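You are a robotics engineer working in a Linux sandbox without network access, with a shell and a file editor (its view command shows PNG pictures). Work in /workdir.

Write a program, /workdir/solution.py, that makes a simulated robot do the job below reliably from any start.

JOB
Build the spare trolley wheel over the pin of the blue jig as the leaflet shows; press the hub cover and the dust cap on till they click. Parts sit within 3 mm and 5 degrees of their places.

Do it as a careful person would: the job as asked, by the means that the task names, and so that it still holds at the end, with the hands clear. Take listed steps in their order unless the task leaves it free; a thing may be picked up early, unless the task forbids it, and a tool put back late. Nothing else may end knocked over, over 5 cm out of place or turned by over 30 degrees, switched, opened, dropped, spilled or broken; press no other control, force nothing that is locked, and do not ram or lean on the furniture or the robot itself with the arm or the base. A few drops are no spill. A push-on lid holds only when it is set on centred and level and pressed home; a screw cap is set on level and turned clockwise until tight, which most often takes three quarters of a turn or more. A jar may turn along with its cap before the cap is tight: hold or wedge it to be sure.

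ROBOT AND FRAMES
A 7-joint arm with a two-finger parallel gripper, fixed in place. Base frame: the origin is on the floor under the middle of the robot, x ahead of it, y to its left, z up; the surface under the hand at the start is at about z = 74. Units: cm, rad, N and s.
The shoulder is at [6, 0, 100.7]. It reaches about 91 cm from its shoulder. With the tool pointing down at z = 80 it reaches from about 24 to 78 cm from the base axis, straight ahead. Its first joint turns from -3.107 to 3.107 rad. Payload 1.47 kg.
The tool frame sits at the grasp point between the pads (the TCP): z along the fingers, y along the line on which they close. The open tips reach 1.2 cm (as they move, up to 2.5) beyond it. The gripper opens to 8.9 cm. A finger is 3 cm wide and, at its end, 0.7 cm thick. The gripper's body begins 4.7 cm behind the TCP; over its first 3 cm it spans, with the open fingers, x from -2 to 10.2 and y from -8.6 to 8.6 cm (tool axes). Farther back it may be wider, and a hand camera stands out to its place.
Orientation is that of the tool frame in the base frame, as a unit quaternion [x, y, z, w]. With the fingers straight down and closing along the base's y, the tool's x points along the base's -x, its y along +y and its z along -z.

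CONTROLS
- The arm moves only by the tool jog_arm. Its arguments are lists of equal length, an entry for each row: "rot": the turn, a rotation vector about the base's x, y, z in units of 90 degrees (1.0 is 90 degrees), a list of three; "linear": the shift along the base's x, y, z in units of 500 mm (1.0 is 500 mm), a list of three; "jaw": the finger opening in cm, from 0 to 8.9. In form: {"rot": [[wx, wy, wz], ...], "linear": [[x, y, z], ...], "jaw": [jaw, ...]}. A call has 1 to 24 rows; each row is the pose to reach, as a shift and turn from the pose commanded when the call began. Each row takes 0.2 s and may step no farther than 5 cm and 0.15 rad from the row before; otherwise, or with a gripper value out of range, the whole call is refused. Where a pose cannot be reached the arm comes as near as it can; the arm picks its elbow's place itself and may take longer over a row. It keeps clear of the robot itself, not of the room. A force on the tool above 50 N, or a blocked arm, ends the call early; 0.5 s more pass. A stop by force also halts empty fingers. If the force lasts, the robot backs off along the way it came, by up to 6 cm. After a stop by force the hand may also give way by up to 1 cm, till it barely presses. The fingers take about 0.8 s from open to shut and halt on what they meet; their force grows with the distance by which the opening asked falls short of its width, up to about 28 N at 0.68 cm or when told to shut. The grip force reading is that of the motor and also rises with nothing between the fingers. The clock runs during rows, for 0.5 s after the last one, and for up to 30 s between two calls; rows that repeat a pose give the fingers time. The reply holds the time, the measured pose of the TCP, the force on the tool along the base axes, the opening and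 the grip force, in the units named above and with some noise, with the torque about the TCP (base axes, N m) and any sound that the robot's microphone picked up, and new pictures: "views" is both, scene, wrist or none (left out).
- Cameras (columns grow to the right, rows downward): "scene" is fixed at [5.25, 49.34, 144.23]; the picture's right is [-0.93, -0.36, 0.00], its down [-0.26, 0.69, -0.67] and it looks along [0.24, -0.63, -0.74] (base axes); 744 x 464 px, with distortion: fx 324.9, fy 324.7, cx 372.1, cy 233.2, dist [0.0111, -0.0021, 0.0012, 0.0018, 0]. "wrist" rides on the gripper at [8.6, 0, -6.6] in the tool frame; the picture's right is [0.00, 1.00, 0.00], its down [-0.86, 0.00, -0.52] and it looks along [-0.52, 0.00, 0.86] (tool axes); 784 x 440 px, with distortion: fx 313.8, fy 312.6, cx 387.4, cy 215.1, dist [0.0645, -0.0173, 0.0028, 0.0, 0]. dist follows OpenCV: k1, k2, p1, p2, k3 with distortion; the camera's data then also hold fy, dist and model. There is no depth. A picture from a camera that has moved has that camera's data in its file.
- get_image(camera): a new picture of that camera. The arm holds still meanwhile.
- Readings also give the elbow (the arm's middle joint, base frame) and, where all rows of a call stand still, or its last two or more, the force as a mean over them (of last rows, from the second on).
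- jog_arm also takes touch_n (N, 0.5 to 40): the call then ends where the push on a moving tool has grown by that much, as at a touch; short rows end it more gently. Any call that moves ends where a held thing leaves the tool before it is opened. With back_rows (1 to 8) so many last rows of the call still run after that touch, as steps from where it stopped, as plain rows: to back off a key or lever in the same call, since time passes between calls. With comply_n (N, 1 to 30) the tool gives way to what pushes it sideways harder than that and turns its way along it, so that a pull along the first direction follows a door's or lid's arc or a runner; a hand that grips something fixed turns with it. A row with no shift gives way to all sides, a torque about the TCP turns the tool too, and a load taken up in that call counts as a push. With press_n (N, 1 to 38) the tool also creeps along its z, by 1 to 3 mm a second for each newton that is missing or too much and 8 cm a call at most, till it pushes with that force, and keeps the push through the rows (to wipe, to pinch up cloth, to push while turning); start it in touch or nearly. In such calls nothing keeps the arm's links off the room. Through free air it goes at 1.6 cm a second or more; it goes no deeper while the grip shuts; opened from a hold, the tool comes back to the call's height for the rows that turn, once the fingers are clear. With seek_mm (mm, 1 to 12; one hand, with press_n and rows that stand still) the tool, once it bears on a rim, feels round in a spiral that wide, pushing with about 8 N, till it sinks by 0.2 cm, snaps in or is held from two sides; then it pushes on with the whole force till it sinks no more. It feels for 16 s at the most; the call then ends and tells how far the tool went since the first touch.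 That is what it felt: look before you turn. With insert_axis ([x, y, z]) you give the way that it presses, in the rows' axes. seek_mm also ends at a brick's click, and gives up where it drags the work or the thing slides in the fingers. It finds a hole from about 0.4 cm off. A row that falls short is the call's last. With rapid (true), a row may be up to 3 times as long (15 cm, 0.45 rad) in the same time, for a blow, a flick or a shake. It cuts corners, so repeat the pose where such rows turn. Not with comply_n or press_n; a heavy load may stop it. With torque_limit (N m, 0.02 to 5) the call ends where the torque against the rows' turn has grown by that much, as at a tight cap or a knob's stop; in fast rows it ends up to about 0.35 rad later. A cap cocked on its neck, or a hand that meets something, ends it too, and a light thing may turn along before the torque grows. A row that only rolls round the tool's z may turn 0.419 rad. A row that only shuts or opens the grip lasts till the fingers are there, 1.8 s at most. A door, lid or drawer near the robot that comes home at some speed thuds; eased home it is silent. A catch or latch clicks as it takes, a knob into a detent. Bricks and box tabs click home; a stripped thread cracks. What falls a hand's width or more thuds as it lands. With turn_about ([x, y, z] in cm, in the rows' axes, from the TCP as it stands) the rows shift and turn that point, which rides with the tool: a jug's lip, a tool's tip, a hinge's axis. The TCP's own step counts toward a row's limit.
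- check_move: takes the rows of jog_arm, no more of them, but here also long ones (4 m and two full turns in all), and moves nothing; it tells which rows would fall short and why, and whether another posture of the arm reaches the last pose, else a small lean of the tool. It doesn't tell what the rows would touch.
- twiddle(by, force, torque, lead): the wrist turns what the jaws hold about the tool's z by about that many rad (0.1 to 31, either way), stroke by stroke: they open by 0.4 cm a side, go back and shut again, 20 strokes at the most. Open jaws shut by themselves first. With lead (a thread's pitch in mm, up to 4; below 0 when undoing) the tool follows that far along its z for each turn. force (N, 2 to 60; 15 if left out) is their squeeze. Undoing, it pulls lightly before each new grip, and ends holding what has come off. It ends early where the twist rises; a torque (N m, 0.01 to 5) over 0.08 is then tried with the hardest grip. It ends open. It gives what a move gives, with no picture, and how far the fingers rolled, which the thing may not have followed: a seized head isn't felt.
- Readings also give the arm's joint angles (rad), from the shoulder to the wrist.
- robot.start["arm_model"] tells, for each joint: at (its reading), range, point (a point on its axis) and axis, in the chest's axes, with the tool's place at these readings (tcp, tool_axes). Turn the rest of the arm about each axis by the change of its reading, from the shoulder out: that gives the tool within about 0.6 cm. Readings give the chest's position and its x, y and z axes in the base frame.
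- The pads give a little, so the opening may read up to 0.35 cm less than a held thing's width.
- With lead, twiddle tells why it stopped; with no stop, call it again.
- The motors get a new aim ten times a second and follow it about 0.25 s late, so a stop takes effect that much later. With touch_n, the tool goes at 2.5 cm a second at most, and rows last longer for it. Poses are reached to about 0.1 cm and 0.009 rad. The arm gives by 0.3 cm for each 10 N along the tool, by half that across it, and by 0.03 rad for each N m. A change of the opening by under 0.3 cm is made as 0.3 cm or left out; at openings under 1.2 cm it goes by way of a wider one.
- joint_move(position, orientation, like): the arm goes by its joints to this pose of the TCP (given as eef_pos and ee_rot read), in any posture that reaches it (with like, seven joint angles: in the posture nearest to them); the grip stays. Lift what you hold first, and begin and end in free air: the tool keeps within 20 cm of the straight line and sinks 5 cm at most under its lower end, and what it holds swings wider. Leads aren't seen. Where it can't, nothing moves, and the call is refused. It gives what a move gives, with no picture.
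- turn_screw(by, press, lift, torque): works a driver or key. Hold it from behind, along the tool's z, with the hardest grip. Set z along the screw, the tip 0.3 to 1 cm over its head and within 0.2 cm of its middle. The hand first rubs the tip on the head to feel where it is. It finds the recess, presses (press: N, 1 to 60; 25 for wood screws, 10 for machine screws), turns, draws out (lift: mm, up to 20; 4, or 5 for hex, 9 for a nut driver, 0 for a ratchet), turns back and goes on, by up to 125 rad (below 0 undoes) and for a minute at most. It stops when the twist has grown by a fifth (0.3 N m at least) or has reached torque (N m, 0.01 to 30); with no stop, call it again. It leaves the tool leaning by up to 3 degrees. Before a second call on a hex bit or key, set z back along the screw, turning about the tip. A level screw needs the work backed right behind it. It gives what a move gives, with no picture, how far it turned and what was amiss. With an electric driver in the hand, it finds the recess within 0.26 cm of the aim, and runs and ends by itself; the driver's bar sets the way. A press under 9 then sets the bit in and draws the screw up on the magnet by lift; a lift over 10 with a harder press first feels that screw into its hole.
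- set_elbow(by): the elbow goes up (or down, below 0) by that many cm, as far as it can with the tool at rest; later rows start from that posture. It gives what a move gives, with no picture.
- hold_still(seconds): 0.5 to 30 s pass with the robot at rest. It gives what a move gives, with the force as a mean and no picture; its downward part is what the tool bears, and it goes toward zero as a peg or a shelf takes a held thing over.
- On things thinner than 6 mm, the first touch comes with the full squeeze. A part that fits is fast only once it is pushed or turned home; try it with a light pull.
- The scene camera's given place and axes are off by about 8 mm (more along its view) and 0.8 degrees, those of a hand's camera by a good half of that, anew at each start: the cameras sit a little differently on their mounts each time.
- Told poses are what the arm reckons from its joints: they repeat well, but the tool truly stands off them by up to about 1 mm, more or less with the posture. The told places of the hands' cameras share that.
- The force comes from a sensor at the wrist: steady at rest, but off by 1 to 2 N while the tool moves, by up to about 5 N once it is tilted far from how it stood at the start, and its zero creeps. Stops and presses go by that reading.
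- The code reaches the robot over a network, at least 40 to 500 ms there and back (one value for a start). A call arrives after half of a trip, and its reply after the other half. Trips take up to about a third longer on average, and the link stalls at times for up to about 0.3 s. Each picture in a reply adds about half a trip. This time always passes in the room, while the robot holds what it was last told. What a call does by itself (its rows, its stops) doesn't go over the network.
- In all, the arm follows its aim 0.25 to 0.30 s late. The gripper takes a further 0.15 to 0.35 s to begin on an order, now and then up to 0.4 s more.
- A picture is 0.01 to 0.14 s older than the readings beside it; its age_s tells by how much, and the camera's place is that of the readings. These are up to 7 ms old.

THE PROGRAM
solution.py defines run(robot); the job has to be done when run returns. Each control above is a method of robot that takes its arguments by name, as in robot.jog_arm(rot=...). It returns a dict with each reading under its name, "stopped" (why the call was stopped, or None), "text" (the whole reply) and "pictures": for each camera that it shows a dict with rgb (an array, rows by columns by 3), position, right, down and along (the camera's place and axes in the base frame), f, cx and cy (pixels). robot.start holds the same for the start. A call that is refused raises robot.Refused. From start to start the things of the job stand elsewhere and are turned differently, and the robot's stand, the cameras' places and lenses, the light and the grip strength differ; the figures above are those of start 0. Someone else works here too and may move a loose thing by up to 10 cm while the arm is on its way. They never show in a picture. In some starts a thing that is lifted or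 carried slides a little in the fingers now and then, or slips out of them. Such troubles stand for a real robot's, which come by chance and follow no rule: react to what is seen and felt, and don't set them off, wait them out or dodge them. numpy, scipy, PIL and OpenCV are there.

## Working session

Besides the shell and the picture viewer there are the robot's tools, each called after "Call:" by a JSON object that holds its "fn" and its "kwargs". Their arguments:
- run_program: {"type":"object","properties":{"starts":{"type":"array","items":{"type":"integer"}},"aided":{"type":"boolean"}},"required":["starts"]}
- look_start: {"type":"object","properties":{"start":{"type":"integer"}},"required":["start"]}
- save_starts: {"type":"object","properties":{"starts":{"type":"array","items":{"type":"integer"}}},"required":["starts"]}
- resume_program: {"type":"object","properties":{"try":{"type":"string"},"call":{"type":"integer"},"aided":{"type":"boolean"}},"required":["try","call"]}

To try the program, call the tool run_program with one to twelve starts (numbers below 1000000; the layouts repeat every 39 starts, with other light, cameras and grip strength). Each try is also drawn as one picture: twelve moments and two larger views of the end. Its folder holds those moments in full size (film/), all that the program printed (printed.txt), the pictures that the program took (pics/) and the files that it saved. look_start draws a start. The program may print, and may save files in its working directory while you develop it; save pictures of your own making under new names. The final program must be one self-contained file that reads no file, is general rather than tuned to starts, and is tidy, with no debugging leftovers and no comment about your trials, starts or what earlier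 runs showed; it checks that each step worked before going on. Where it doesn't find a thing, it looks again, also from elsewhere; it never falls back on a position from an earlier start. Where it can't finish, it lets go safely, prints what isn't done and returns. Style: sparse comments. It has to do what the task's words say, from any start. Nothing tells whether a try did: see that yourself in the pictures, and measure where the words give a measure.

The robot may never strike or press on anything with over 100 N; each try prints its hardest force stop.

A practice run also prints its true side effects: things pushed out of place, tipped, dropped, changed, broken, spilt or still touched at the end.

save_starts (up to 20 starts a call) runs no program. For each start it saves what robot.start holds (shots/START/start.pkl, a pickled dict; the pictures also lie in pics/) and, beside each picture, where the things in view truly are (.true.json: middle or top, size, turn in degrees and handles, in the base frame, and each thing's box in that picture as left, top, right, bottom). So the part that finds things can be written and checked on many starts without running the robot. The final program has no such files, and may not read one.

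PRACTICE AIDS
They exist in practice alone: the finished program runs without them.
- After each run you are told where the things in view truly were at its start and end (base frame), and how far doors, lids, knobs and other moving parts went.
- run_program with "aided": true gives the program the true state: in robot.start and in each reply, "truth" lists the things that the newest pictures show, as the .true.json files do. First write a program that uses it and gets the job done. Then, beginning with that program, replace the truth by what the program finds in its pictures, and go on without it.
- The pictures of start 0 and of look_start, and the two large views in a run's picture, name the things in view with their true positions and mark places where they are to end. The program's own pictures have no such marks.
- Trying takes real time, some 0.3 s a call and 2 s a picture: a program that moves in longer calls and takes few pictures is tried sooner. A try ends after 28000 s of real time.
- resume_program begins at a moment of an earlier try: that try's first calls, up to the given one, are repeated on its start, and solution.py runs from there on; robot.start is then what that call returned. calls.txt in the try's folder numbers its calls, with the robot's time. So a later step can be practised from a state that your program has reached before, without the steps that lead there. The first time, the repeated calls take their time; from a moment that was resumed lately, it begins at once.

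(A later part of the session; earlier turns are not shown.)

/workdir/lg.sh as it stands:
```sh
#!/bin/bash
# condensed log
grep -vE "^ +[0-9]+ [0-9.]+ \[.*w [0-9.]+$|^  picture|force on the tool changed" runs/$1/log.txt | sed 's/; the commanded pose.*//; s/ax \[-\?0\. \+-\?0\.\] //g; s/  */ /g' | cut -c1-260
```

Call:
{"fn": "run_program", "kwargs": {"starts": [300,301,302,303,304,305,306,307], "aided": true}}

```text
start 300: the program ran to its end; ended at 310 s after 168 calls; force stops 0; side effects: none; picture: runs/040_start300/film.png
truly, at the start (base frame, cm): axle sleeve middle [65.7, 10.4, 77.7], turned -56.0 degrees; ball bearing middle [58.1, 2.6, 74.5], turned -48.0 degrees; spacer tube middle [56.2, -6.3, 75.3], turned 21.0 degrees; hub dish middle [65.1, 26.9, 75.5], turned -51.0 degrees; wheel tyre middle [42.3, 29.3, 75.2], turned -164.0 degrees; ball bearing middle [70.2, 39.8, 74.5], turned -29.0 degrees; hub cover middle [44.5, 5.1, 75.3], turned 101.0 degrees; dust cap middle [70.1, -8.8, 74.6], turned 180.0 degrees; cable carton middle [44.5, -15.8, 74.8], turned -93.0 degrees; ink carton middle [31.0, -15.6, 74.9], turned -86.0 degrees; flat brown box left back ear middle [47.0, -23.8, 74.1], turned to 0.0 degrees (shut 90.0, open 0.0); flat brown box left side middle [37.8, -23.8, 74.1], turned to 0.0 degrees (shut 90.0, open 0.0); flat brown box left front ear middle [28.6, -23.8, 74.1], turned to -0.0 degrees (shut 90.0, open 0.0); flat brown box left lid wing middle [56.0, -24.9, 74.1], turned to 0.0 degrees (shut 90.0, open 0.0); peg block middle [65.7, 10.4, 75.3], turned -56.0 degrees; flat brown box back wall middle [47.0, -36.0, 74.1], turned to -0.0 degrees (shut 90.0, open 0.0)
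truly, at the end (base frame, cm): axle sleeve middle [55.5, 16.1, 77.7], turned -118.0 degrees; ball bearing middle [55.5, 16.1, 75.7], turned -38.0 degrees; spacer tube middle [55.5, 16.1, 77.5], turned -99.0 degrees; hub dish middle [65.1, 26.9, 75.5], turned -51.0 degrees; wheel tyre middle [42.3, 29.3, 75.2], turned -164.0 degrees; ball bearing middle [70.2, 39.8, 74.5], turned -29.0 degrees; hub cover middle [44.5, 5.1, 75.3], turned 101.0 degrees; dust cap middle [70.1, -8.8, 74.6], turned 180.0 degrees; peg block middle [65.7, 10.4, 75.3], turned -56.0 degrees; wheel leaflet middle [85.7, 19.3, 87.3], turned -94.0 degrees; retaining ring middle [55.2, 48.0, 74.6], turned 90.0 degrees; thumb nut middle [62.2, 48.2, 74.8], turned 90.0 degrees; retaining ring middle [48.0, 48.3, 74.6], turned 90.0 degrees; cable carton middle [44.5, -15.8, 74.8], turned -93.0 degrees; thumb nut middle [69.0, 47.8, 74.8], turned 90.0 degrees
truly, parts that move: flat brown box left back ear turns from 90 (shut) to 0 (open) degrees: 0 at the start, 0 to 0 on the way, 0 at the end; flat brown box left side turns from 90 (shut) to 0 (open) degrees: 0 at the start, 0 to 0 on the way, 0 at the end; flat brown box left front ear turns from 90 (shut) to 0 (open) degrees: -0 at the start, -0 to -0 on the way, -0 at the end; flat brown box left lid wing turns from 90 (shut) to 0 (open) degrees: 0 at the start, 0 to 0 on the way, 0 at the end; flat brown box back wall turns from 90 (shut) to 0 (open) degrees: -0 at the start, -0 to -0 on the way, -0 at the end
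The wheel is built.

start 301: the program ran to its end; ended at 461 s after 168 calls; force stops 0; side effects: none; picture: runs/040_start301/film.png
truly, at the start (base frame, cm): axle sleeve middle [67.7, -12.6, 77.7], turned -67.0 degrees; ball bearing middle [63.2, 20.2, 74.5], turned 47.0 degrees; spacer tube middle [65.1, -5.6, 75.3], turned 35.0 degrees; hub dish middle [76.4, 9.1, 75.5], turned 180.0 degrees; wheel tyre middle [49.6, 16.4, 75.2], turned 151.0 degrees; ball bearing middle [74.0, -23.5, 74.5], turned -171.0 degrees; hub cover middle [55.5, -0.1, 75.3], turned 77.0 degrees; dust cap middle [77.0, -12.6, 74.6], turned 152.0 degrees; retaining ring middle [58.0, 38.3, 74.6], turned 90.0 degrees; retaining ring middle [57.5, 45.5, 74.6], turned 90.0 degrees; retaining ring middle [65.2, 38.0, 74.6], turned 90.0 degrees
truly, at the end (base frame, cm): axle sleeve middle [65.5, 6.0, 77.8], turned -75.0 degrees; ball bearing middle [65.5, 6.0, 75.7], turned 54.0 degrees; spacer tube middle [58.1, 1.6, 76.5], turned 34.0 degrees; hub dish middle [76.4, 9.1, 75.5], turned 180.0 degrees; wheel tyre middle [49.6, 16.4, 75.2], turned 151.0 degrees; ball bearing middle [74.0, -23.5, 74.5], turned -171.0 degrees; hub cover middle [55.5, -0.1, 75.3], turned 77.0 degrees; dust cap middle [77.0, -12.6, 74.6], turned 152.0 degrees; wheel leaflet middle [96.4, 6.0, 87.3], turned -90.0 degrees; thumb nut middle [79.0, 37.8, 74.8], turned 90.0 degrees; thumb nut middle [72.2, 38.2, 74.8], turned 90.0 degrees; steel ball middle [79.5, 45.3, 75.9], turned 90.0 degrees; retaining ring middle [72.0, 45.4, 74.6], turned 90.0 degrees; retaining ring middle [65.2, 38.0, 74.6], turned 90.0 degrees; steel ball middle [79.5, 50.9, 75.9], turned 90.0 degrees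; retaining ring middle [64.8, 45.3, 74.6], turned 90.0 degrees
truly, parts that move: flat brown box left back ear turns from 90 (shut) to 0 (open) degrees: 0 at the start, 0 to 0 on the way, 0 at the end; flat brown box left lid wing turns from 90 (shut) to 0 (open) degrees: 0 at the start, 0 to 0 on the way, 0 at the end; flat brown box left side turns from 90 (shut) to 0 (open) degrees: 0 at the start, 0 to 0 on the way, 0 at the end; flat brown box left front ear turns from 90 (shut) to 0 (open) degrees: -0 at the start, -0 to -0 on the way, -0 at the end; flat brown box lid turns from 90 (shut) to 0 (open) degrees: -0 at the start, -0 to -0 on the way, -0 at the end; flat brown box lid flap turns from 90 (shut) to 0 (open) degrees: 0 at the start, 0 to 0 on the way, 0 at the end; flat brown box back wall turns from 90 (shut) to 0 (open) degrees: -0 at the start, -0 to -0 on the way, -0 at the end
Not done: the spacer was not found; the spacer is not fitted

start 302: the program ran to its end; ended at 421 s after 210 calls; force stops 0; side effects: none; picture: runs/040_start302/film.png
truly, at the start (base frame, cm): axle sleeve middle [63.0, 10.3, 77.7], turned -76.0 degrees; ball bearing middle [42.0, 26.6, 74.5], turned -2.0 degrees; spacer tube middle [61.2, 4.5, 75.3], turned -118.0 degrees; hub dish middle [63.5, 28.7, 75.5], turned -99.0 degrees; wheel tyre middle [52.8, 44.0, 75.2], turned -106.0 degrees; ball bearing middle [49.0, 28.5, 74.5], turned -87.0 degrees; hub cover middle [42.6, 11.6, 75.3], turned 8.0 degrees; dust cap middle [57.6, -2.0, 74.6], turned -114.0 degrees; retaining ring middle [48.0, 58.3, 74.6], turned 90.0 degrees; retaining ring middle [47.5, 65.5, 74.6], turned 90.0 degrees; retaining ring middle [55.2, 58.0, 74.6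], turned 90.0 degrees
truly, at the end (base frame, cm): axle sleeve middle [55.5, 26.1, 77.7], turned -128.0 degrees; ball bearing middle [42.0, 26.6, 74.5], turned -2.0 degrees; spacer tube middle [55.5, 26.0, 77.5], turned -98.0 degrees; hub dish middle [63.5, 28.7, 75.5], turned -99.0 degrees; wheel tyre middle [52.8, 44.0, 75.2], turned -106.0 degrees; ball bearing middle [55.5, 26.1, 75.7], turned 14.0 degrees; hub cover middle [42.6, 11.6, 75.3], turned 8.0 degrees; dust cap middle [57.6, -2.0, 74.6], turned -114.0 degrees; peg block middle [63.1, 10.3, 75.3], turned -76.0 degrees; wheel leaflet middle [85.8, 31.5, 87.3], turned -92.0 degrees; retaining ring middle [55.2, 58.0, 74.6], turned 90.0 degrees; thumb nut middle [62.2, 58.2, 74.8], turned 90.0 degrees; retaining ring middle [48.0, 58.3, 74.6], turned 90.0 degrees; cable carton middle [44.5, -5.8, 74.8], turned -93.0 degrees; thumb nut middle [69.0, 57.8, 74.8], turned 90.0 degrees
truly, parts that move: flat brown box left lid wing turns from 90 (shut) to 0 (open) degrees: 0 at the start, 0 to 0 on the way, 0 at the end; flat brown box left back ear turns from 90 (shut) to 0 (open) degrees: 0 at the start, 0 to 0 on the way, 0 at the end; flat brown box left side turns from 90 (shut) to 0 (open) degrees: 0 at the start, 0 to 0 on the way, 0 at the end; flat brown box lid flap turns from 90 (shut) to 0 (open) degrees: 0 at the start, 0 to 0 on the way, 0 at the end; flat brown box lid turns from 90 (shut) to 0 (open) degrees: -0 at the start, -0 to -0 on the way, -0 at the end
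The wheel is built.

start 303: the program ran to its end; ended at 433 s after 224 calls; force stops 0; side effects: none; picture: runs/040_start303/film.png
truly, at the start (base frame, cm): axle sleeve middle [75.9, 2.1, 77.7], turned -91.0 degrees; ball bearing middle [66.8, 21.4, 74.5], turned -3.0 degrees; spacer tube middle [76.1, 20.6, 75.3], turned -5.0 degrees; hub dish middle [74.7, 31.8, 75.5], turned -94.0 degrees; wheel tyre middle [52.8, 24.4, 75.2], turned -17.0 degrees; ball bearing middle [67.7, 1.3, 74.5], turned -72.0 degrees; hub cover middle [51.9, 0.2, 75.3], turned -24.0 degrees; dust cap middle [63.5, -13.9, 74.6], turned 65.0 degrees; ink carton middle [36.0, -20.6, 74.9], turned -86.0 degrees; cable carton middle [49.5, -20.8, 74.8], turned -93.0 degrees; flat brown box left side middle [42.8, -28.8, 74.1], turned to 0.0 degrees (shut 90.0, open 0.0); flat brown box left front ear middle [33.6, -28.8, 74.1], turned to -0.0 degrees (shut 90.0, open 0.0); flat brown box left back ear middle [52.0, -28.9, 74.1], turned to 0.0 degrees (shut 90.0, open 0.0); flat brown box left lid wing middle [61.0, -29.9, 74.1], turned to 0.0 degrees (shut 90.0, open 0.0); flat brown box middle [42.8, -41.0, 74.1], turned -90.0 degrees; flat brown box front wall middle [33.7, -41.0, 74.1], turned to -0.0 degrees (shut 90.0, open 0.0)
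truly, at the end (base frame, cm): axle sleeve middle [60.5, 11.0, 77.7], turned -128.0 degrees; ball bearing middle [60.5, 10.9, 75.7], turned -18.0 degrees; spacer tube middle [60.5, 11.0, 77.5], turned 22.0 degrees; hub dish middle [74.7, 31.8, 75.5], turned -94.0 degrees; wheel tyre middle [52.8, 24.4, 75.2], turned -17.0 degrees; ball bearing middle [67.7, 1.3, 74.5], turned -72.0 degrees; hub cover middle [51.9, 0.2, 75.3], turned -24.0 degrees; dust cap middle [63.5, -13.9, 74.6], turned 65.0 degrees; peg block middle [75.9, 2.1, 75.3], turned -91.0 degrees; wheel leaflet middle [91.7, 9.4, 87.3], turned -91.0 degrees; retaining ring middle [60.2, 43.0, 74.6], turned 90.0 degrees; thumb nut middle [67.2, 43.2, 74.8], turned 90.0 degrees; retaining ring middle [53.0, 43.3, 74.6], turned 90.0 degrees; cable carton middle [49.5, -20.8, 74.8], turned -93.0 degrees; thumb nut middle [74.0, 42.8, 74.8], turned 90.0 degrees
truly, parts that move: flat brown box left side turns from 90 (shut) to 0 (open) degrees: 0 at the start, 0 to 0 on the way, 0 at the end; flat brown box left front ear turns from 90 (shut) to 0 (open) degrees: -0 at the start, -0 to -0 on the way, -0 at the end; flat brown box left back ear turns from 90 (shut) to 0 (open) degrees: 0 at the start, 0 to 0 on the way, 0 at the end; flat brown box left lid wing turns from 90 (shut) to 0 (open) degrees: 0 at the start, 0 to 0 on the way, 0 at the end; flat brown box front wall turns from 90 (shut) to 0 (open) degrees: -0 at the start, -0 to -0 on the way, -0 at the end; flat brown box back wall turns from 90 (shut) to 0 (open) degrees: -0 at the start, -0 to -0 on the way, -0 at the end; flat brown box lid turns from 90 (shut) to 0 (open) degrees: -0 at the start, -0 to -0 on the way, -0 at the end; flat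 brown box lid flap turns from 90 (shut) to 0 (open) degrees: 0 at the start, 0 to 0 on the way, 0 at the end
The wheel is built.

start 304: the program ran to its end; ended at 305 s after 157 calls; force stops 0; side effects: none; picture: runs/040_start304/film.png
truly, at the start (base frame, cm): axle sleeve middle [66.3, -6.9, 77.7], turned -117.0 degrees; ball bearing middle [67.6, 7.8, 74.5], turned 165.0 degrees; spacer tube middle [51.6, 11.4, 75.3], turned 142.0 degrees; hub dish middle [67.4, 21.6, 75.5], turned -109.0 degrees; wheel tyre middle [52.5, 23.5, 75.2], turned -90.0 degrees; ball bearing middle [37.7, 6.6, 74.5], turned -171.0 degrees; hub cover middle [47.1, -7.3, 75.3], turned -80.0 degrees; dust cap middle [47.3, 5.0, 74.6], turned 169.0 degrees; retaining ring middle [48.0, 38.3, 74.6], turned 90.0 degrees; retaining ring middle [55.2, 38.0, 74.6], turned 90.0 degrees; peg block middle [66.3, -6.9, 75.3], turned -117.0 degrees; thumb nut middle [62.2, 38.2, 74.8], turned 90.0 degrees; retaining ring middle [47.5, 45.5, 74.6], turned 90.0 degrees; retaining ring middle [54.8, 45.3, 74.6], turned 90.0 degrees; thumb nut middle [69.0, 37.8, 74.8], turned 90.0 degrees
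truly, at the end (base frame, cm): axle sleeve middle [55.5, 6.0, 77.7], turned 114.0 degrees; ball bearing middle [55.5, 6.0, 75.7], turned -174.0 degrees; spacer tube middle [55.5, 6.0, 77.5], turned -14.0 degrees; hub dish middle [67.4, 21.6, 75.5], turned -109.0 degrees; wheel tyre middle [52.5, 23.5, 75.2], turned -90.0 degrees; ball bearing middle [37.7, 6.6, 74.5], turned -171.0 degrees; hub cover middle [47.1, -7.3, 75.3], turned -80.0 degrees; dust cap middle [47.3, 5.0, 74.6], turned 169.0 degrees; peg block middle [66.3, -6.8, 75.3], turned -117.0 degrees; wheel leaflet middle [86.7, 11.5, 87.3], turned -91.0 degrees; retaining ring middle [55.2, 38.0, 74.6], turned 90.0 degrees; thumb nut middle [62.2, 38.2, 74.8], turned 90.0 degrees; retaining ring middle [48.0, 38.3, 74.6], turned 90.0 degrees; cable carton middle [44.5, -25.8, 74.8], turned -93.0 degrees; thumb nut middle [69.0, 37.8, 74.8], turned 90.0 degrees
truly, parts that move: flat brown box left back ear turns from 90 (shut) to 0 (open) degrees: 0 at the start, 0 to 0 on the way, 0 at the end; flat brown box left lid wing turns from 90 (shut) to 0 (open) degrees: 0 at the start, 0 to 0 on the way, 0 at the end; flat brown box left side turns from 90 (shut) to 0 (open) degrees: 0 at the start, 0 to 0 on the way, 0 at the end; flat brown box left front ear turns from 90 (shut) to 0 (open) degrees: -0 at the start, -0 to -0 on the way, -0 at the end; flat brown box lid flap turns from 90 (shut) to 0 (open) degrees: 0 at the start, 0 to 0 on the way, 0 at the end
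The wheel is built.

start 305: the program ran to its end; ended at 318 s after 161 calls; force stops 0; side effects: none; picture: runs/040_start305/film.png
truly, at the start (base frame, cm): axle sleeve middle [70.2, 8.0, 77.7], turned -66.0 degrees; ball bearing middle [69.1, -3.0, 74.5], turned -63.0 degrees; spacer tube middle [58.0, -11.7, 75.3], turned -174.0 degrees; hub dish middle [65.7, 24.7, 75.5], turned 146.0 degrees; wheel tyre middle [49.1, 37.2, 75.2], turned 12.0 degrees; ball bearing middle [50.9, -2.8, 74.5], turned -161.0 degrees; hub cover middle [39.0, 12.7, 75.3], turned -92.0 degrees; dust cap middle [62.2, 10.0, 74.6], turned 166.0 degrees; cable carton middle [44.5, -10.8, 74.8], turned -93.0 degrees; ink carton middle [31.0, -10.6, 74.9], turned -86.0 degrees; flat brown box left side middle [37.8, -18.8, 74.1], turned to 0.0 degrees (shut 90.0, open 0.0); flat brown box left back ear middle [47.0, -18.8, 74.1], turned to 0.0 degrees (shut 90.0, open 0.0); flat brown box left front ear middle [28.6, -18.8, 74.1], turned to -0.0 degrees (shut 90.0, open 0.0); flat brown box left lid wing middle [56.0, -19.9, 74.1], turned to 0.0 degrees (shut 90.0, open 0.0)
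truly, at the end (base frame, cm): axle sleeve middle [55.5, 21.0, 77.8], turned -83.0 degrees; ball bearing middle [69.1, -3.0, 74.5], turned -63.0 degrees; spacer tube middle [55.5, 21.0, 77.5], turned 84.0 degrees; hub dish middle [70.6, 33.0, 75.5], turned 145.0 degrees; wheel tyre middle [49.1, 37.2, 75.2], turned 12.0 degrees; ball bearing middle [55.6, 21.0, 75.7], turned -92.0 degrees; hub cover middle [39.0, 12.7, 75.3], turned -92.0 degrees; dust cap middle [62.2, 10.0, 74.6], turned 166.0 degrees; peg block middle [70.2, 8.0, 75.3], turned -66.0 degrees; wheel leaflet middle [86.8, 17.7, 87.3], turned -89.0 degrees; retaining ring middle [55.2, 53.0, 74.6], turned 90.0 degrees; thumb nut middle [62.2, 53.2, 74.8], turned 90.0 degrees; retaining ring middle [48.0, 53.3, 74.6], turned 90.0 degrees; cable carton middle [44.5, -10.8, 74.8], turned -93.0 degrees; thumb nut middle [69.0, 52.8, 74.8], turned 90.0 degrees
truly, parts that move: flat brown box left side turns from 90 (shut) to 0 (open) degrees: 0 at the start, 0 to 0 on the way, 0 at the end; flat brown box left back ear turns from 90 (shut) to 0 (open) degrees: 0 at the start, 0 to 0 on the way, 0 at the end; flat brown box left front ear turns from 90 (shut) to 0 (open) degrees: -0 at the start, -0 to -0 on the way, -0 at the end; flat brown box left lid wing turns from 90 (shut) to 0 (open) degrees: 0 at the start, 0 to 0 on the way, 0 at the end; flat brown box lid flap turns from 90 (shut) to 0 (open) degrees: 0 at the start, 0 to 0 on the way, 0 at the end; flat brown box lid turns from 90 (shut) to 0 (open) degrees: -0 at the start, -0 to -0 on the way, -0 at the end; flat brown box back wall turns from 90 (shut) to 0 (open) degrees: -0 at the start, -0 to -0 on the way, -0 at the end
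The wheel is built.

start 306: the program ran to its end; ended at 596 s after 273 calls; force stops 0; side effects: none; picture: runs/040_start306/film.png
truly, at the start (base frame, cm): axle sleeve middle [70.1, 6.6, 77.7], turned -121.0 degrees; ball bearing middle [53.5, 9.2, 74.5], turned -141.0 degrees; spacer tube middle [59.5, 6.5, 75.3], turned 7.0 degrees; hub dish middle [70.6, 23.2, 75.5], turned -6.0 degrees; wheel tyre middle [43.7, 27.6, 75.2], turned -103.0 degrees; ball bearing middle [45.1, 10.9, 74.5], turned -147.0 degrees; hub cover middle [43.4, -3.3, 75.3], turned 30.0 degrees; dust cap middle [63.6, -1.8, 74.6], turned 113.0 degrees; ink carton middle [36.0, -15.6, 74.9], turned -86.0 degrees; cable carton middle [49.5, -15.8, 74.8], turned -93.0 degrees; peg block middle [70.1, 6.6, 75.3], turned -121.0 degrees
truly, at the end (base frame, cm): axle sleeve middle [65.1, 18.1, 75.3], turned -115.0 degrees; ball bearing middle [60.4, 16.0, 75.7], turned -19.0 degrees; spacer tube middle [60.6, 15.9, 77.5], turned 58.0 degrees; hub dish middle [70.6, 23.2, 75.5], turned -7.0 degrees; wheel tyre middle [43.7, 27.6, 75.2], turned -103.0 degrees; ball bearing middle [45.3, 10.4, 74.5], turned -150.0 degrees; hub cover middle [43.4, -3.3, 75.3], turned 30.0 degrees; dust cap middle [63.6, -1.8, 74.6], turned 113.0 degrees; peg block middle [70.1, 6.6, 75.3], turned -121.0 degrees; wheel leaflet middle [90.0, 16.8, 87.3], turned -91.0 degrees; retaining ring middle [60.2, 48.0, 74.6], turned 90.0 degrees; thumb nut middle [67.2, 48.2, 74.8], turned 90.0 degrees; retaining ring middle [53.0, 48.3, 74.6], turned 90.0 degrees; cable carton middle [49.5, -15.8, 74.8], turned -93.0 degrees; thumb nut middle [74.0, 47.8, 74.8], turned 90.0 degrees
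truly, parts that move: flat brown box left back ear turns from 90 (shut) to 0 (open) degrees: 0 at the start, 0 to 0 on the way, 0 at the end; flat brown box left lid wing turns from 90 (shut) to 0 (open) degrees: 0 at the start, 0 to 0 on the way, 0 at the end; flat brown box left side turns from 90 (shut) to 0 (open) degrees: 0 at the start, 0 to 0 on the way, 0 at the end; flat brown box left front ear turns from 90 (shut) to 0 (open) degrees: -0 at the start, -0 to -0 on the way, -0 at the end
The wheel is built.

start 307: the program ran to its end; ended at 203 s after 125 calls; force stops 0; side effects: none; picture: runs/040_start307/film.png
truly, at the start (base frame, cm): axle sleeve middle [73.5, -2.3, 77.7], turned -87.0 degrees; ball bearing middle [66.6, 20.9, 74.5], turned -52.0 degrees; spacer tube middle [77.4, 17.8, 75.3], turned 21.0 degrees; hub dish middle [71.1, 36.6, 75.5], turned -99.0 degrees; wheel tyre middle [48.2, 30.3, 75.2], turned 74.0 degrees; ball bearing middle [67.4, 13.6, 74.5], turned -95.0 degrees; hub cover middle [46.2, 11.3, 75.3], turned 128.0 degrees; dust cap middle [59.7, 0.7, 74.6], turned 117.0 degrees; ink carton middle [36.0, -15.6, 74.9], turned -86.0 degrees; cable carton middle [49.5, -15.8, 74.8], turned -93.0 degrees; flat brown box left side middle [42.8, -23.8, 74.1], turned to 0.0 degrees (shut 90.0, open 0.0); flat brown box left front ear middle [33.6, -23.8, 74.1], turned to -0.0 degrees (shut 90.0, open 0.0); flat brown box left back ear middle [52.0, -23.8, 74.1], turned to 0.0 degrees (shut 90.0, open 0.0); flat brown box left lid wing middle [61.0, -24.9, 74.1], turned to 0.0 degrees (shut 90.0, open 0.0); peg block middle [73.5, -2.3, 75.3], turned -87.0 degrees; flat brown box middle [42.8,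 -36.0, 74.1], turned -90.0 degrees
truly, at the end (base frame, cm): axle sleeve middle [60.5, 16.1, 77.7], turned -126.0 degrees; ball bearing middle [60.5, 16.0, 75.7], turned -55.0 degrees; spacer tube middle [60.5, 16.1, 77.5], turned 176.0 degrees; hub dish middle [71.1, 36.6, 75.5], turned -99.0 degrees; wheel tyre middle [48.2, 30.3, 75.2], turned 74.0 degrees; ball bearing middle [67.4, 13.6, 74.5], turned -95.0 degrees; hub cover middle [46.2, 11.3, 75.3], turned 128.0 degrees; dust cap middle [59.7, 0.7, 74.6], turned 117.0 degrees; peg block middle [73.5, -2.3, 75.3], turned -87.0 degrees; wheel leaflet middle [91.1, 17.2, 87.3], turned -92.0 degrees; retaining ring middle [60.2, 48.0, 74.6], turned 90.0 degrees; thumb nut middle [67.2, 48.2, 74.8], turned 90.0 degrees; retaining ring middle [53.0, 48.3, 74.6], turned 90.0 degrees; cable carton middle [49.5, -15.8, 74.8], turned -93.0 degrees
truly, parts that move: flat brown box left side turns from 90 (shut) to 0 (open) degrees: 0 at the start, 0 to 0 on the way, 0 at the end; flat brown box left front ear turns from 90 (shut) to 0 (open) degrees: -0 at the start, -0 to -0 on the way, -0 at the end; flat brown box left back ear turns from 90 (shut) to 0 (open) degrees: 0 at the start, 0 to 0 on the way, 0 at the end; flat brown box left lid wing turns from 90 (shut) to 0 (open) degrees: 0 at the start, 0 to 0 on the way, 0 at the end; flat brown box lid flap turns from 90 (shut) to 0 (open) degrees: 0 at the start, 0 to 0 on the way, 0 at the end; flat brown box lid turns from 90 (shut) to 0 (open) degrees: -0 at the start, -0 to -0 on the way, -0 at the end
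The wheel is built.
```

```bash
cd /workdir && ls && wc -l src/*.py && ./lg.sh 040_start306
```

```text
__pycache__
ba0.py
build.sh
cal0.npy
devlib.py
e1.py
e10.py
e11.py
e12.py
e13.py
e14.py
e15.py
e16.py
e17.py
e18.py
e19.py
e2.py
e20.py
e21.py
e22.py
e23.py
e24.py
e25.py
e26.py
e27.py
e28.py
e29.py
e3.py
e30.py
e31.py
e32.py
e33.py
e34.py
e35.py
e36.py
e37.py
e38.py
e4.py
e5.py
e6.py
e7.py
e8.py
e9.py
ev.py
ev2.py
jigs.py
kin.py
layouts.pkl
lg.sh
nudge.py
pfit.py
pics
pr.py
prof.py
runs
shots
sm.py
sol_v1.py
sol_v2.py
sol_v3.py
sol_v4.py
sol_v6.py
sol_v7.py
sol_v8.py
solution.py
src
src_v2
src_v4
src_v5
src_v7
start0
t.py
tmp
tr.py
vis0.py
x1.py
x10.py
x11.py
x2.py
x3.py
x4.py
x5.py
x6.py
x7.py
x8.py
x9.py
  338 src/a_vision.py
  190 src/b_find.py
   81 src/c_arm.py
  545 src/d_job.py
   28 src/y_dev.py
 1182 total
jig jig [59.98 15.62 74. ] m 0.45
cal [-0.49 -0.27 0.18 0.75 0.69 -0.57] jig [60.47 16. 74. ] m 1.00
loose bearing [45. 11.] 0.81; bearing [54. 9.] 0.75; spacer [59. 7.] 0.70; sleeve [70. 7.] 0.50; spacer [72. 53.] 0.29; sleeve [64. -1.] 0.29; bearing [67. 48.] 0.27; spacer [88. 10.] 0.22; spacer [90. 5.] 0.21; spacer [ 54. -14.] 0.21; spacer [71. 4.] 0.21;
STEP sleeve 0
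close 0.46 sleeve [70.09 6.56 75.19] ax [ 0. -0.] m 0.81
hover sleeve [70.09 6.56 75.18] m 0.73 lean -0.00 ('TRUE', ([70.1, 6.6, 77.7], 0, -121.0))
DROP sleeve [ 1.02 -2.25 9.01]
 35 61.4 [61.41 13.52 88.09] F [ 0.3 -0.29 0.17] w 2.2 heard: thud
NOTE SLIP [61.51 13.75 82.99]
STEP sleeve 1
close 0.35 sleeve [61.65 13.25 74.01] m 0.59
close 0.22 sleeve [59.18 8.46 74. ] m 0.29
hover sleeve [61.43 13.88 74. ] m 0.42 lean 0.00 ('TRUE', ([61.5, 13.8, 77.7], 0, -128.0))
sight sleeve [58.97 15.59 82.99] ax [-0. 0.1] m 0.00 | sleeve [58.63 15.46 83.56] ax [-6.1 -1.3] m 0.53 [58.36 15.41 86.08] ('TRUE', ([59.1, 15.6, 86.7], 0, -45.0))
lowered to 5.16
worked to -0.53
inspect sleeve [60.42 16.05 74.96] ax [ 0.7 -0.1] m 0.30 level -0.24 ('TRUE', ([61.4, 16.5, 77.7], 0, -51.0))
STEP bearing 0
close 0.66 bearing [53.48 9.18 74. ] m 0.84
close 0.62 bearing [45.12 10.91 74. ] m 0.68
hover bearing [45.14 10.93 74. ] m 0.73 lean -0.00 ('TRUE', ([45.1, 10.9, 74.5], 0, -147.0))
 89 159.8 [45.18 11.01 78.67] F [ 0. -0.5 0.5] w 0.0 stopped in row 3: the held thing left the tool
NOTE SLIP [45.19 11.01 76.01]
STEP bearing 1
dropped bearing [53.54 9.2 73.97] ax [-1.5 -0.3] m 0.78 [53.53 9.2 74.47] 2 ('TRUE', ([53.5, 9.2, 74.5], 0, -141.0))
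hover bearing [53.49 9.17 73.97] ax [-0.2 -0.1] m 0.74 lean 0.03 ('TRUE', ([53.5, 9.2, 74.5], 0, -141.0))
 105 208.7 [57.94 15.23 85.67] F [-0.3 -0.7 0.5] w 0.0 stopped in row 3: the held thing left the tool
NOTE SLIP [58.02 15.25 83.04]
STEP bearing 2
dropped bearing [57.78 16.4 75.17] ax [-2.7 -0.3] m 0.73 [57.76 16.39 75.67] 3 ('TRUE', ([57.7, 16.4, 75.7], 0, -119.0))
hover bearing [57.65 16.33 75.17] ax [0.1 0.1] m 0.71 lean 0.05 ('TRUE', ([57.7, 16.4, 75.7], 0, -119.0))
sight bearing [58.01 15.24 83.03] ax [0.3 0.1] m 0.00 | bearing [58.01 15.25 82.98] ax [ 0.2 -0.2] m 0.81 [58.02 15.24 83.48] ('TRUE', ([58.1, 15.3, 83.6], 0, -120.0))
NOTE turn 5.04
NOTE turn 5.03
NOTE turn 5.03
NOTE turn 5.0
NOTE turn 5.01
NOTE turn 5.01
lowered to 5.01
inspect bearing [60.48 16.01 79.53] ax [-1.3 0.4] m 0.17 level 4.33 ('TRUE', ([60.3, 16.0, 80.3], 37, -77.0))
 173 366.8 [60.65 15.82 80.01] F [-3.5 -1.9 7.6] w 6.68 stopped in row 5: the held thing left the tool
 181 387.3 [60.23 16.05 78.12] F [ 0.24 -3.52 13.56] w 5.72 stopped in row 7: the held thing left the tool
pressed False -1.27 [-7.66 -1.98 10.96]
inspect bearing [60.48 15.99 75.18] ax [-0.7 -0.3] m 0.31 level -0.02 ('TRUE', ([60.3, 16.2, 75.7], 0, -54.0))
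STEP spacer 0
close 0.55 spacer [59.43 6.56 74. ] m 0.67
close 0.25 spacer [47.44 10.06 74. ] m 0.32
close 0.23 spacer [ 53.75 -13.69 74. ] m 0.18
hover spacer [59.43 6.53 73.99] m 0.55 lean 0.00 ('TRUE', ([59.5, 6.5, 75.3], 0, 7.0))
DROP spacer [-1.34 -1.9 8.53]
NOTE SLIP [59.06 14.21 82.52]
STEP spacer 1
close 0.27 spacer [58.65 8.72 74. ] ax [ 0. -0.] m 0.22
close 0.21 spacer [58.38 7.21 74.9 ] ax [-18.7 54.2] m 0.63
fallen spacer [58.4 7.25 74.9 ] ax [-18.6 54.2] m 0.61 [57.98 8.46 74.9 ] 90 ('TRUE', ([58.0, 8.4, 74.9], 90, -161.0))
hover spacer [58.37 7.22 74.89] ax [-18.7 54.2] m 0.66 lean -0.45 ('TRUE', ([58.0, 8.4, 74.9], 90, -161.0))
STEP spacer 2
loose bearing [58. 15.] 0.00; spacer [59. 7.] 0.44; spacer [ 53. -14.] 0.24;
close 0.3 spacer [58.53 8.5 74. ] m 0.15
close 0.37 spacer [58.39 7.2 74.9 ] ax [-18.8 54.1] m 0.62
fallen spacer [58.4 7.18 74.9 ] ax [-19.1 54. ] m 0.62 [57.97 8.39 74.9 ] 90 ('TRUE', ([58.0, 8.4, 74.9], 90, -161.0))
hover spacer [58.39 7.15 74.9 ] ax [-19.2 54. ] m 0.61 lean 0.00 ('TRUE', ([58.0, 8.4, 74.9], 90, -161.0))
NOTE ends
spot [24.18 59.38 31.34]
STEP spacer 4
close 0.33 spacer [59.06 32.84 74. ] m 0.19
close 0.37 spacer [59.3 31.3 74.9] ax [-19.2 54. ] m 0.58
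fallen spacer [59.33 31.2 74.9 ] ax [-18.2 54.3] m 0.50 [58.92 32.42 74.9 ] 90 ('TRUE', ([58.9, 32.5, 74.9], 90, -161.0))
hover spacer [59.32 31.29 74.88] ax [-19. 54.] m 0.63 lean -0.45 ('TRUE', ([58.9, 32.5, 74.9], 90, -161.0))
 249 546.2 [57.31 17.13 84.91] F [-0.2 -0.6 0. ] w 1.72 Q [ 1.02 0.56 -0.36 1.97 -1.13 1.11 2.41] [18.01, 15.8, 122.91]
sight spacer [58.63 15.47 82.98] ax [-0.6 0. ] m 0.00 | spacer [58.64 15.47 82.97] ax [-0.8 0.2] m 0.89 [58.62 15.47 84.26] ('TRUE', ([58.6, 15.5, 84.2], 0, 22.0))
 251 548.0 [59.04 17.74 84.85] F [-0.5 -0.3 0.1] w 1.72 Q [ 0.99 0.6 -0.36 1.91 -1.11 1.09 2.37] [18.8, 16.2, 122.09]
 252 550.8 [59.14 17.78 82.45] F [-0.3 -0.3 0. ] w 1.72 Q [ 0.98 0.66 -0.36 1.89 -1.11 1.07 2.41] [19.6, 17.1, 120.9]
 253 552.0 [59.07 17.61 82.49] F [-0.5 -0.3 0.1] w 1.72 Q [ 0.98 0.65 -0.36 1.9 -1.11 1.07 2.41] [19.58, 17.1, 120.99]
 254 553.1 [59.11 17.79 82.48] F [-0.5 -0.3 0.1] w 1.72 Q [ 0.98 0.66 -0.36 1.89 -1.11 1.07 2.41] [19.6, 17.1, 120.92]
 255 554.3 [59.17 17.67 82.49] F [-0.6 -0.6 0.2] w 1.72 Q [ 0.98 0.66 -0.36 1.89 -1.11 1.07 2.41] [19.6, 17.1, 120.92]
 256 560.0 [59.13 17.67 79.6 ] F [-0.5 -0.2 0. ] w 1.72 Q [ 0.98 0.72 -0.35 1.87 -1.12 1.04 2.45] [20.49, 18.09, 119.39]
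lowered to 1.54
 258 564.6 [59.16 17.73 78.66] F [-0.48 -0.4 0.47] w 1.72 Q [ 0.97 0.75 -0.35 1.86 -1.12 1.04 2.46] [20.7, 18.4, 118.8]
 260 567.7 [59.28 17.68 78.67] F [-0.16 0.22 5.12] w 1.72 Q [ 0.97 0.75 -0.35 1.85 -1.11 1.04 2.45] [20.9, 18.41, 118.79]
 261 570.1 [59.13 17.55 78.65] F [-0.76 0.29 8.93] w 1.72 Q [ 0.98 0.71 -0.37 1.93 -1.22 0.97 2.49] [20.19, 18.0, 119.68]
 262 572.4 [58.96 17.42 78.65] F [ 0.81 0.23 10.18] w 1.72 Q [ 1. 0.68 -0.39 2. -1.33 0.91 2.54] [19.71, 17.49, 120.5]
 263 574.8 [58.83 17.29 78.66] F [-0.1 0.64 10.59] w 1.72 Q [ 1.01 0.64 -0.41 2.06 -1.45 0.84 2.59] [19.19, 16.99, 121.31]
 264 577.1 [58.68 17.15 78.68] F [-0.27 0.92 10.35] w 1.72 Q [ 1.02 0.61 -0.44 2.12 -1.6 0.79 2.67] [18.81, 16.5, 121.9]
 265 579.5 [58.59 16.78 78.65] F [-2.94 -1.21 11.82] w 1.72 Q [ 1.02 0.59 -0.46 2.17 -1.74 0.75 2.73] [18.61, 15.88, 122.41]
 266 581.9 [58.54 16.74 78.65] F [ 0.26 -0.1 10.34] w 1.72 Q [ 1.01 0.57 -0.47 2.21 -1.9 0.72 2.81] [18.51, 15.4, 122.9]
 267 584.2 [58.61 16.6 78.66] F [1.58 0.51 8.96] w 1.72 Q [ 0.99 0.55 -0.48 2.24 -2.08 0.7 2.9 ] [18.61, 14.7, 123.3]
worked to 1.56
 268 586.2 [58.59 16.59 78.66] F [-0.62 -0.1 0.43] w 2.88 Q [ 0.99 0.55 -0.48 2.24 -2.08 0.7 2.9 ] [18.61, 14.7, 123.3]
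 269 588.4 [58.22 16.46 85.94] F [-0.5 -0.3 0. ] w 2.88 Q [ 1. 0.3 -0.52 2.31 -1.98 0.67 2.63] [15.21, 9.6, 127.3]
inspect spacer [60.44 15.97 76.17] ax [ 2.3 -2. ] m 0.56 level 0.97 ('TRUE', ([60.6, 15.9, 77.5], 0, 58.0))
```

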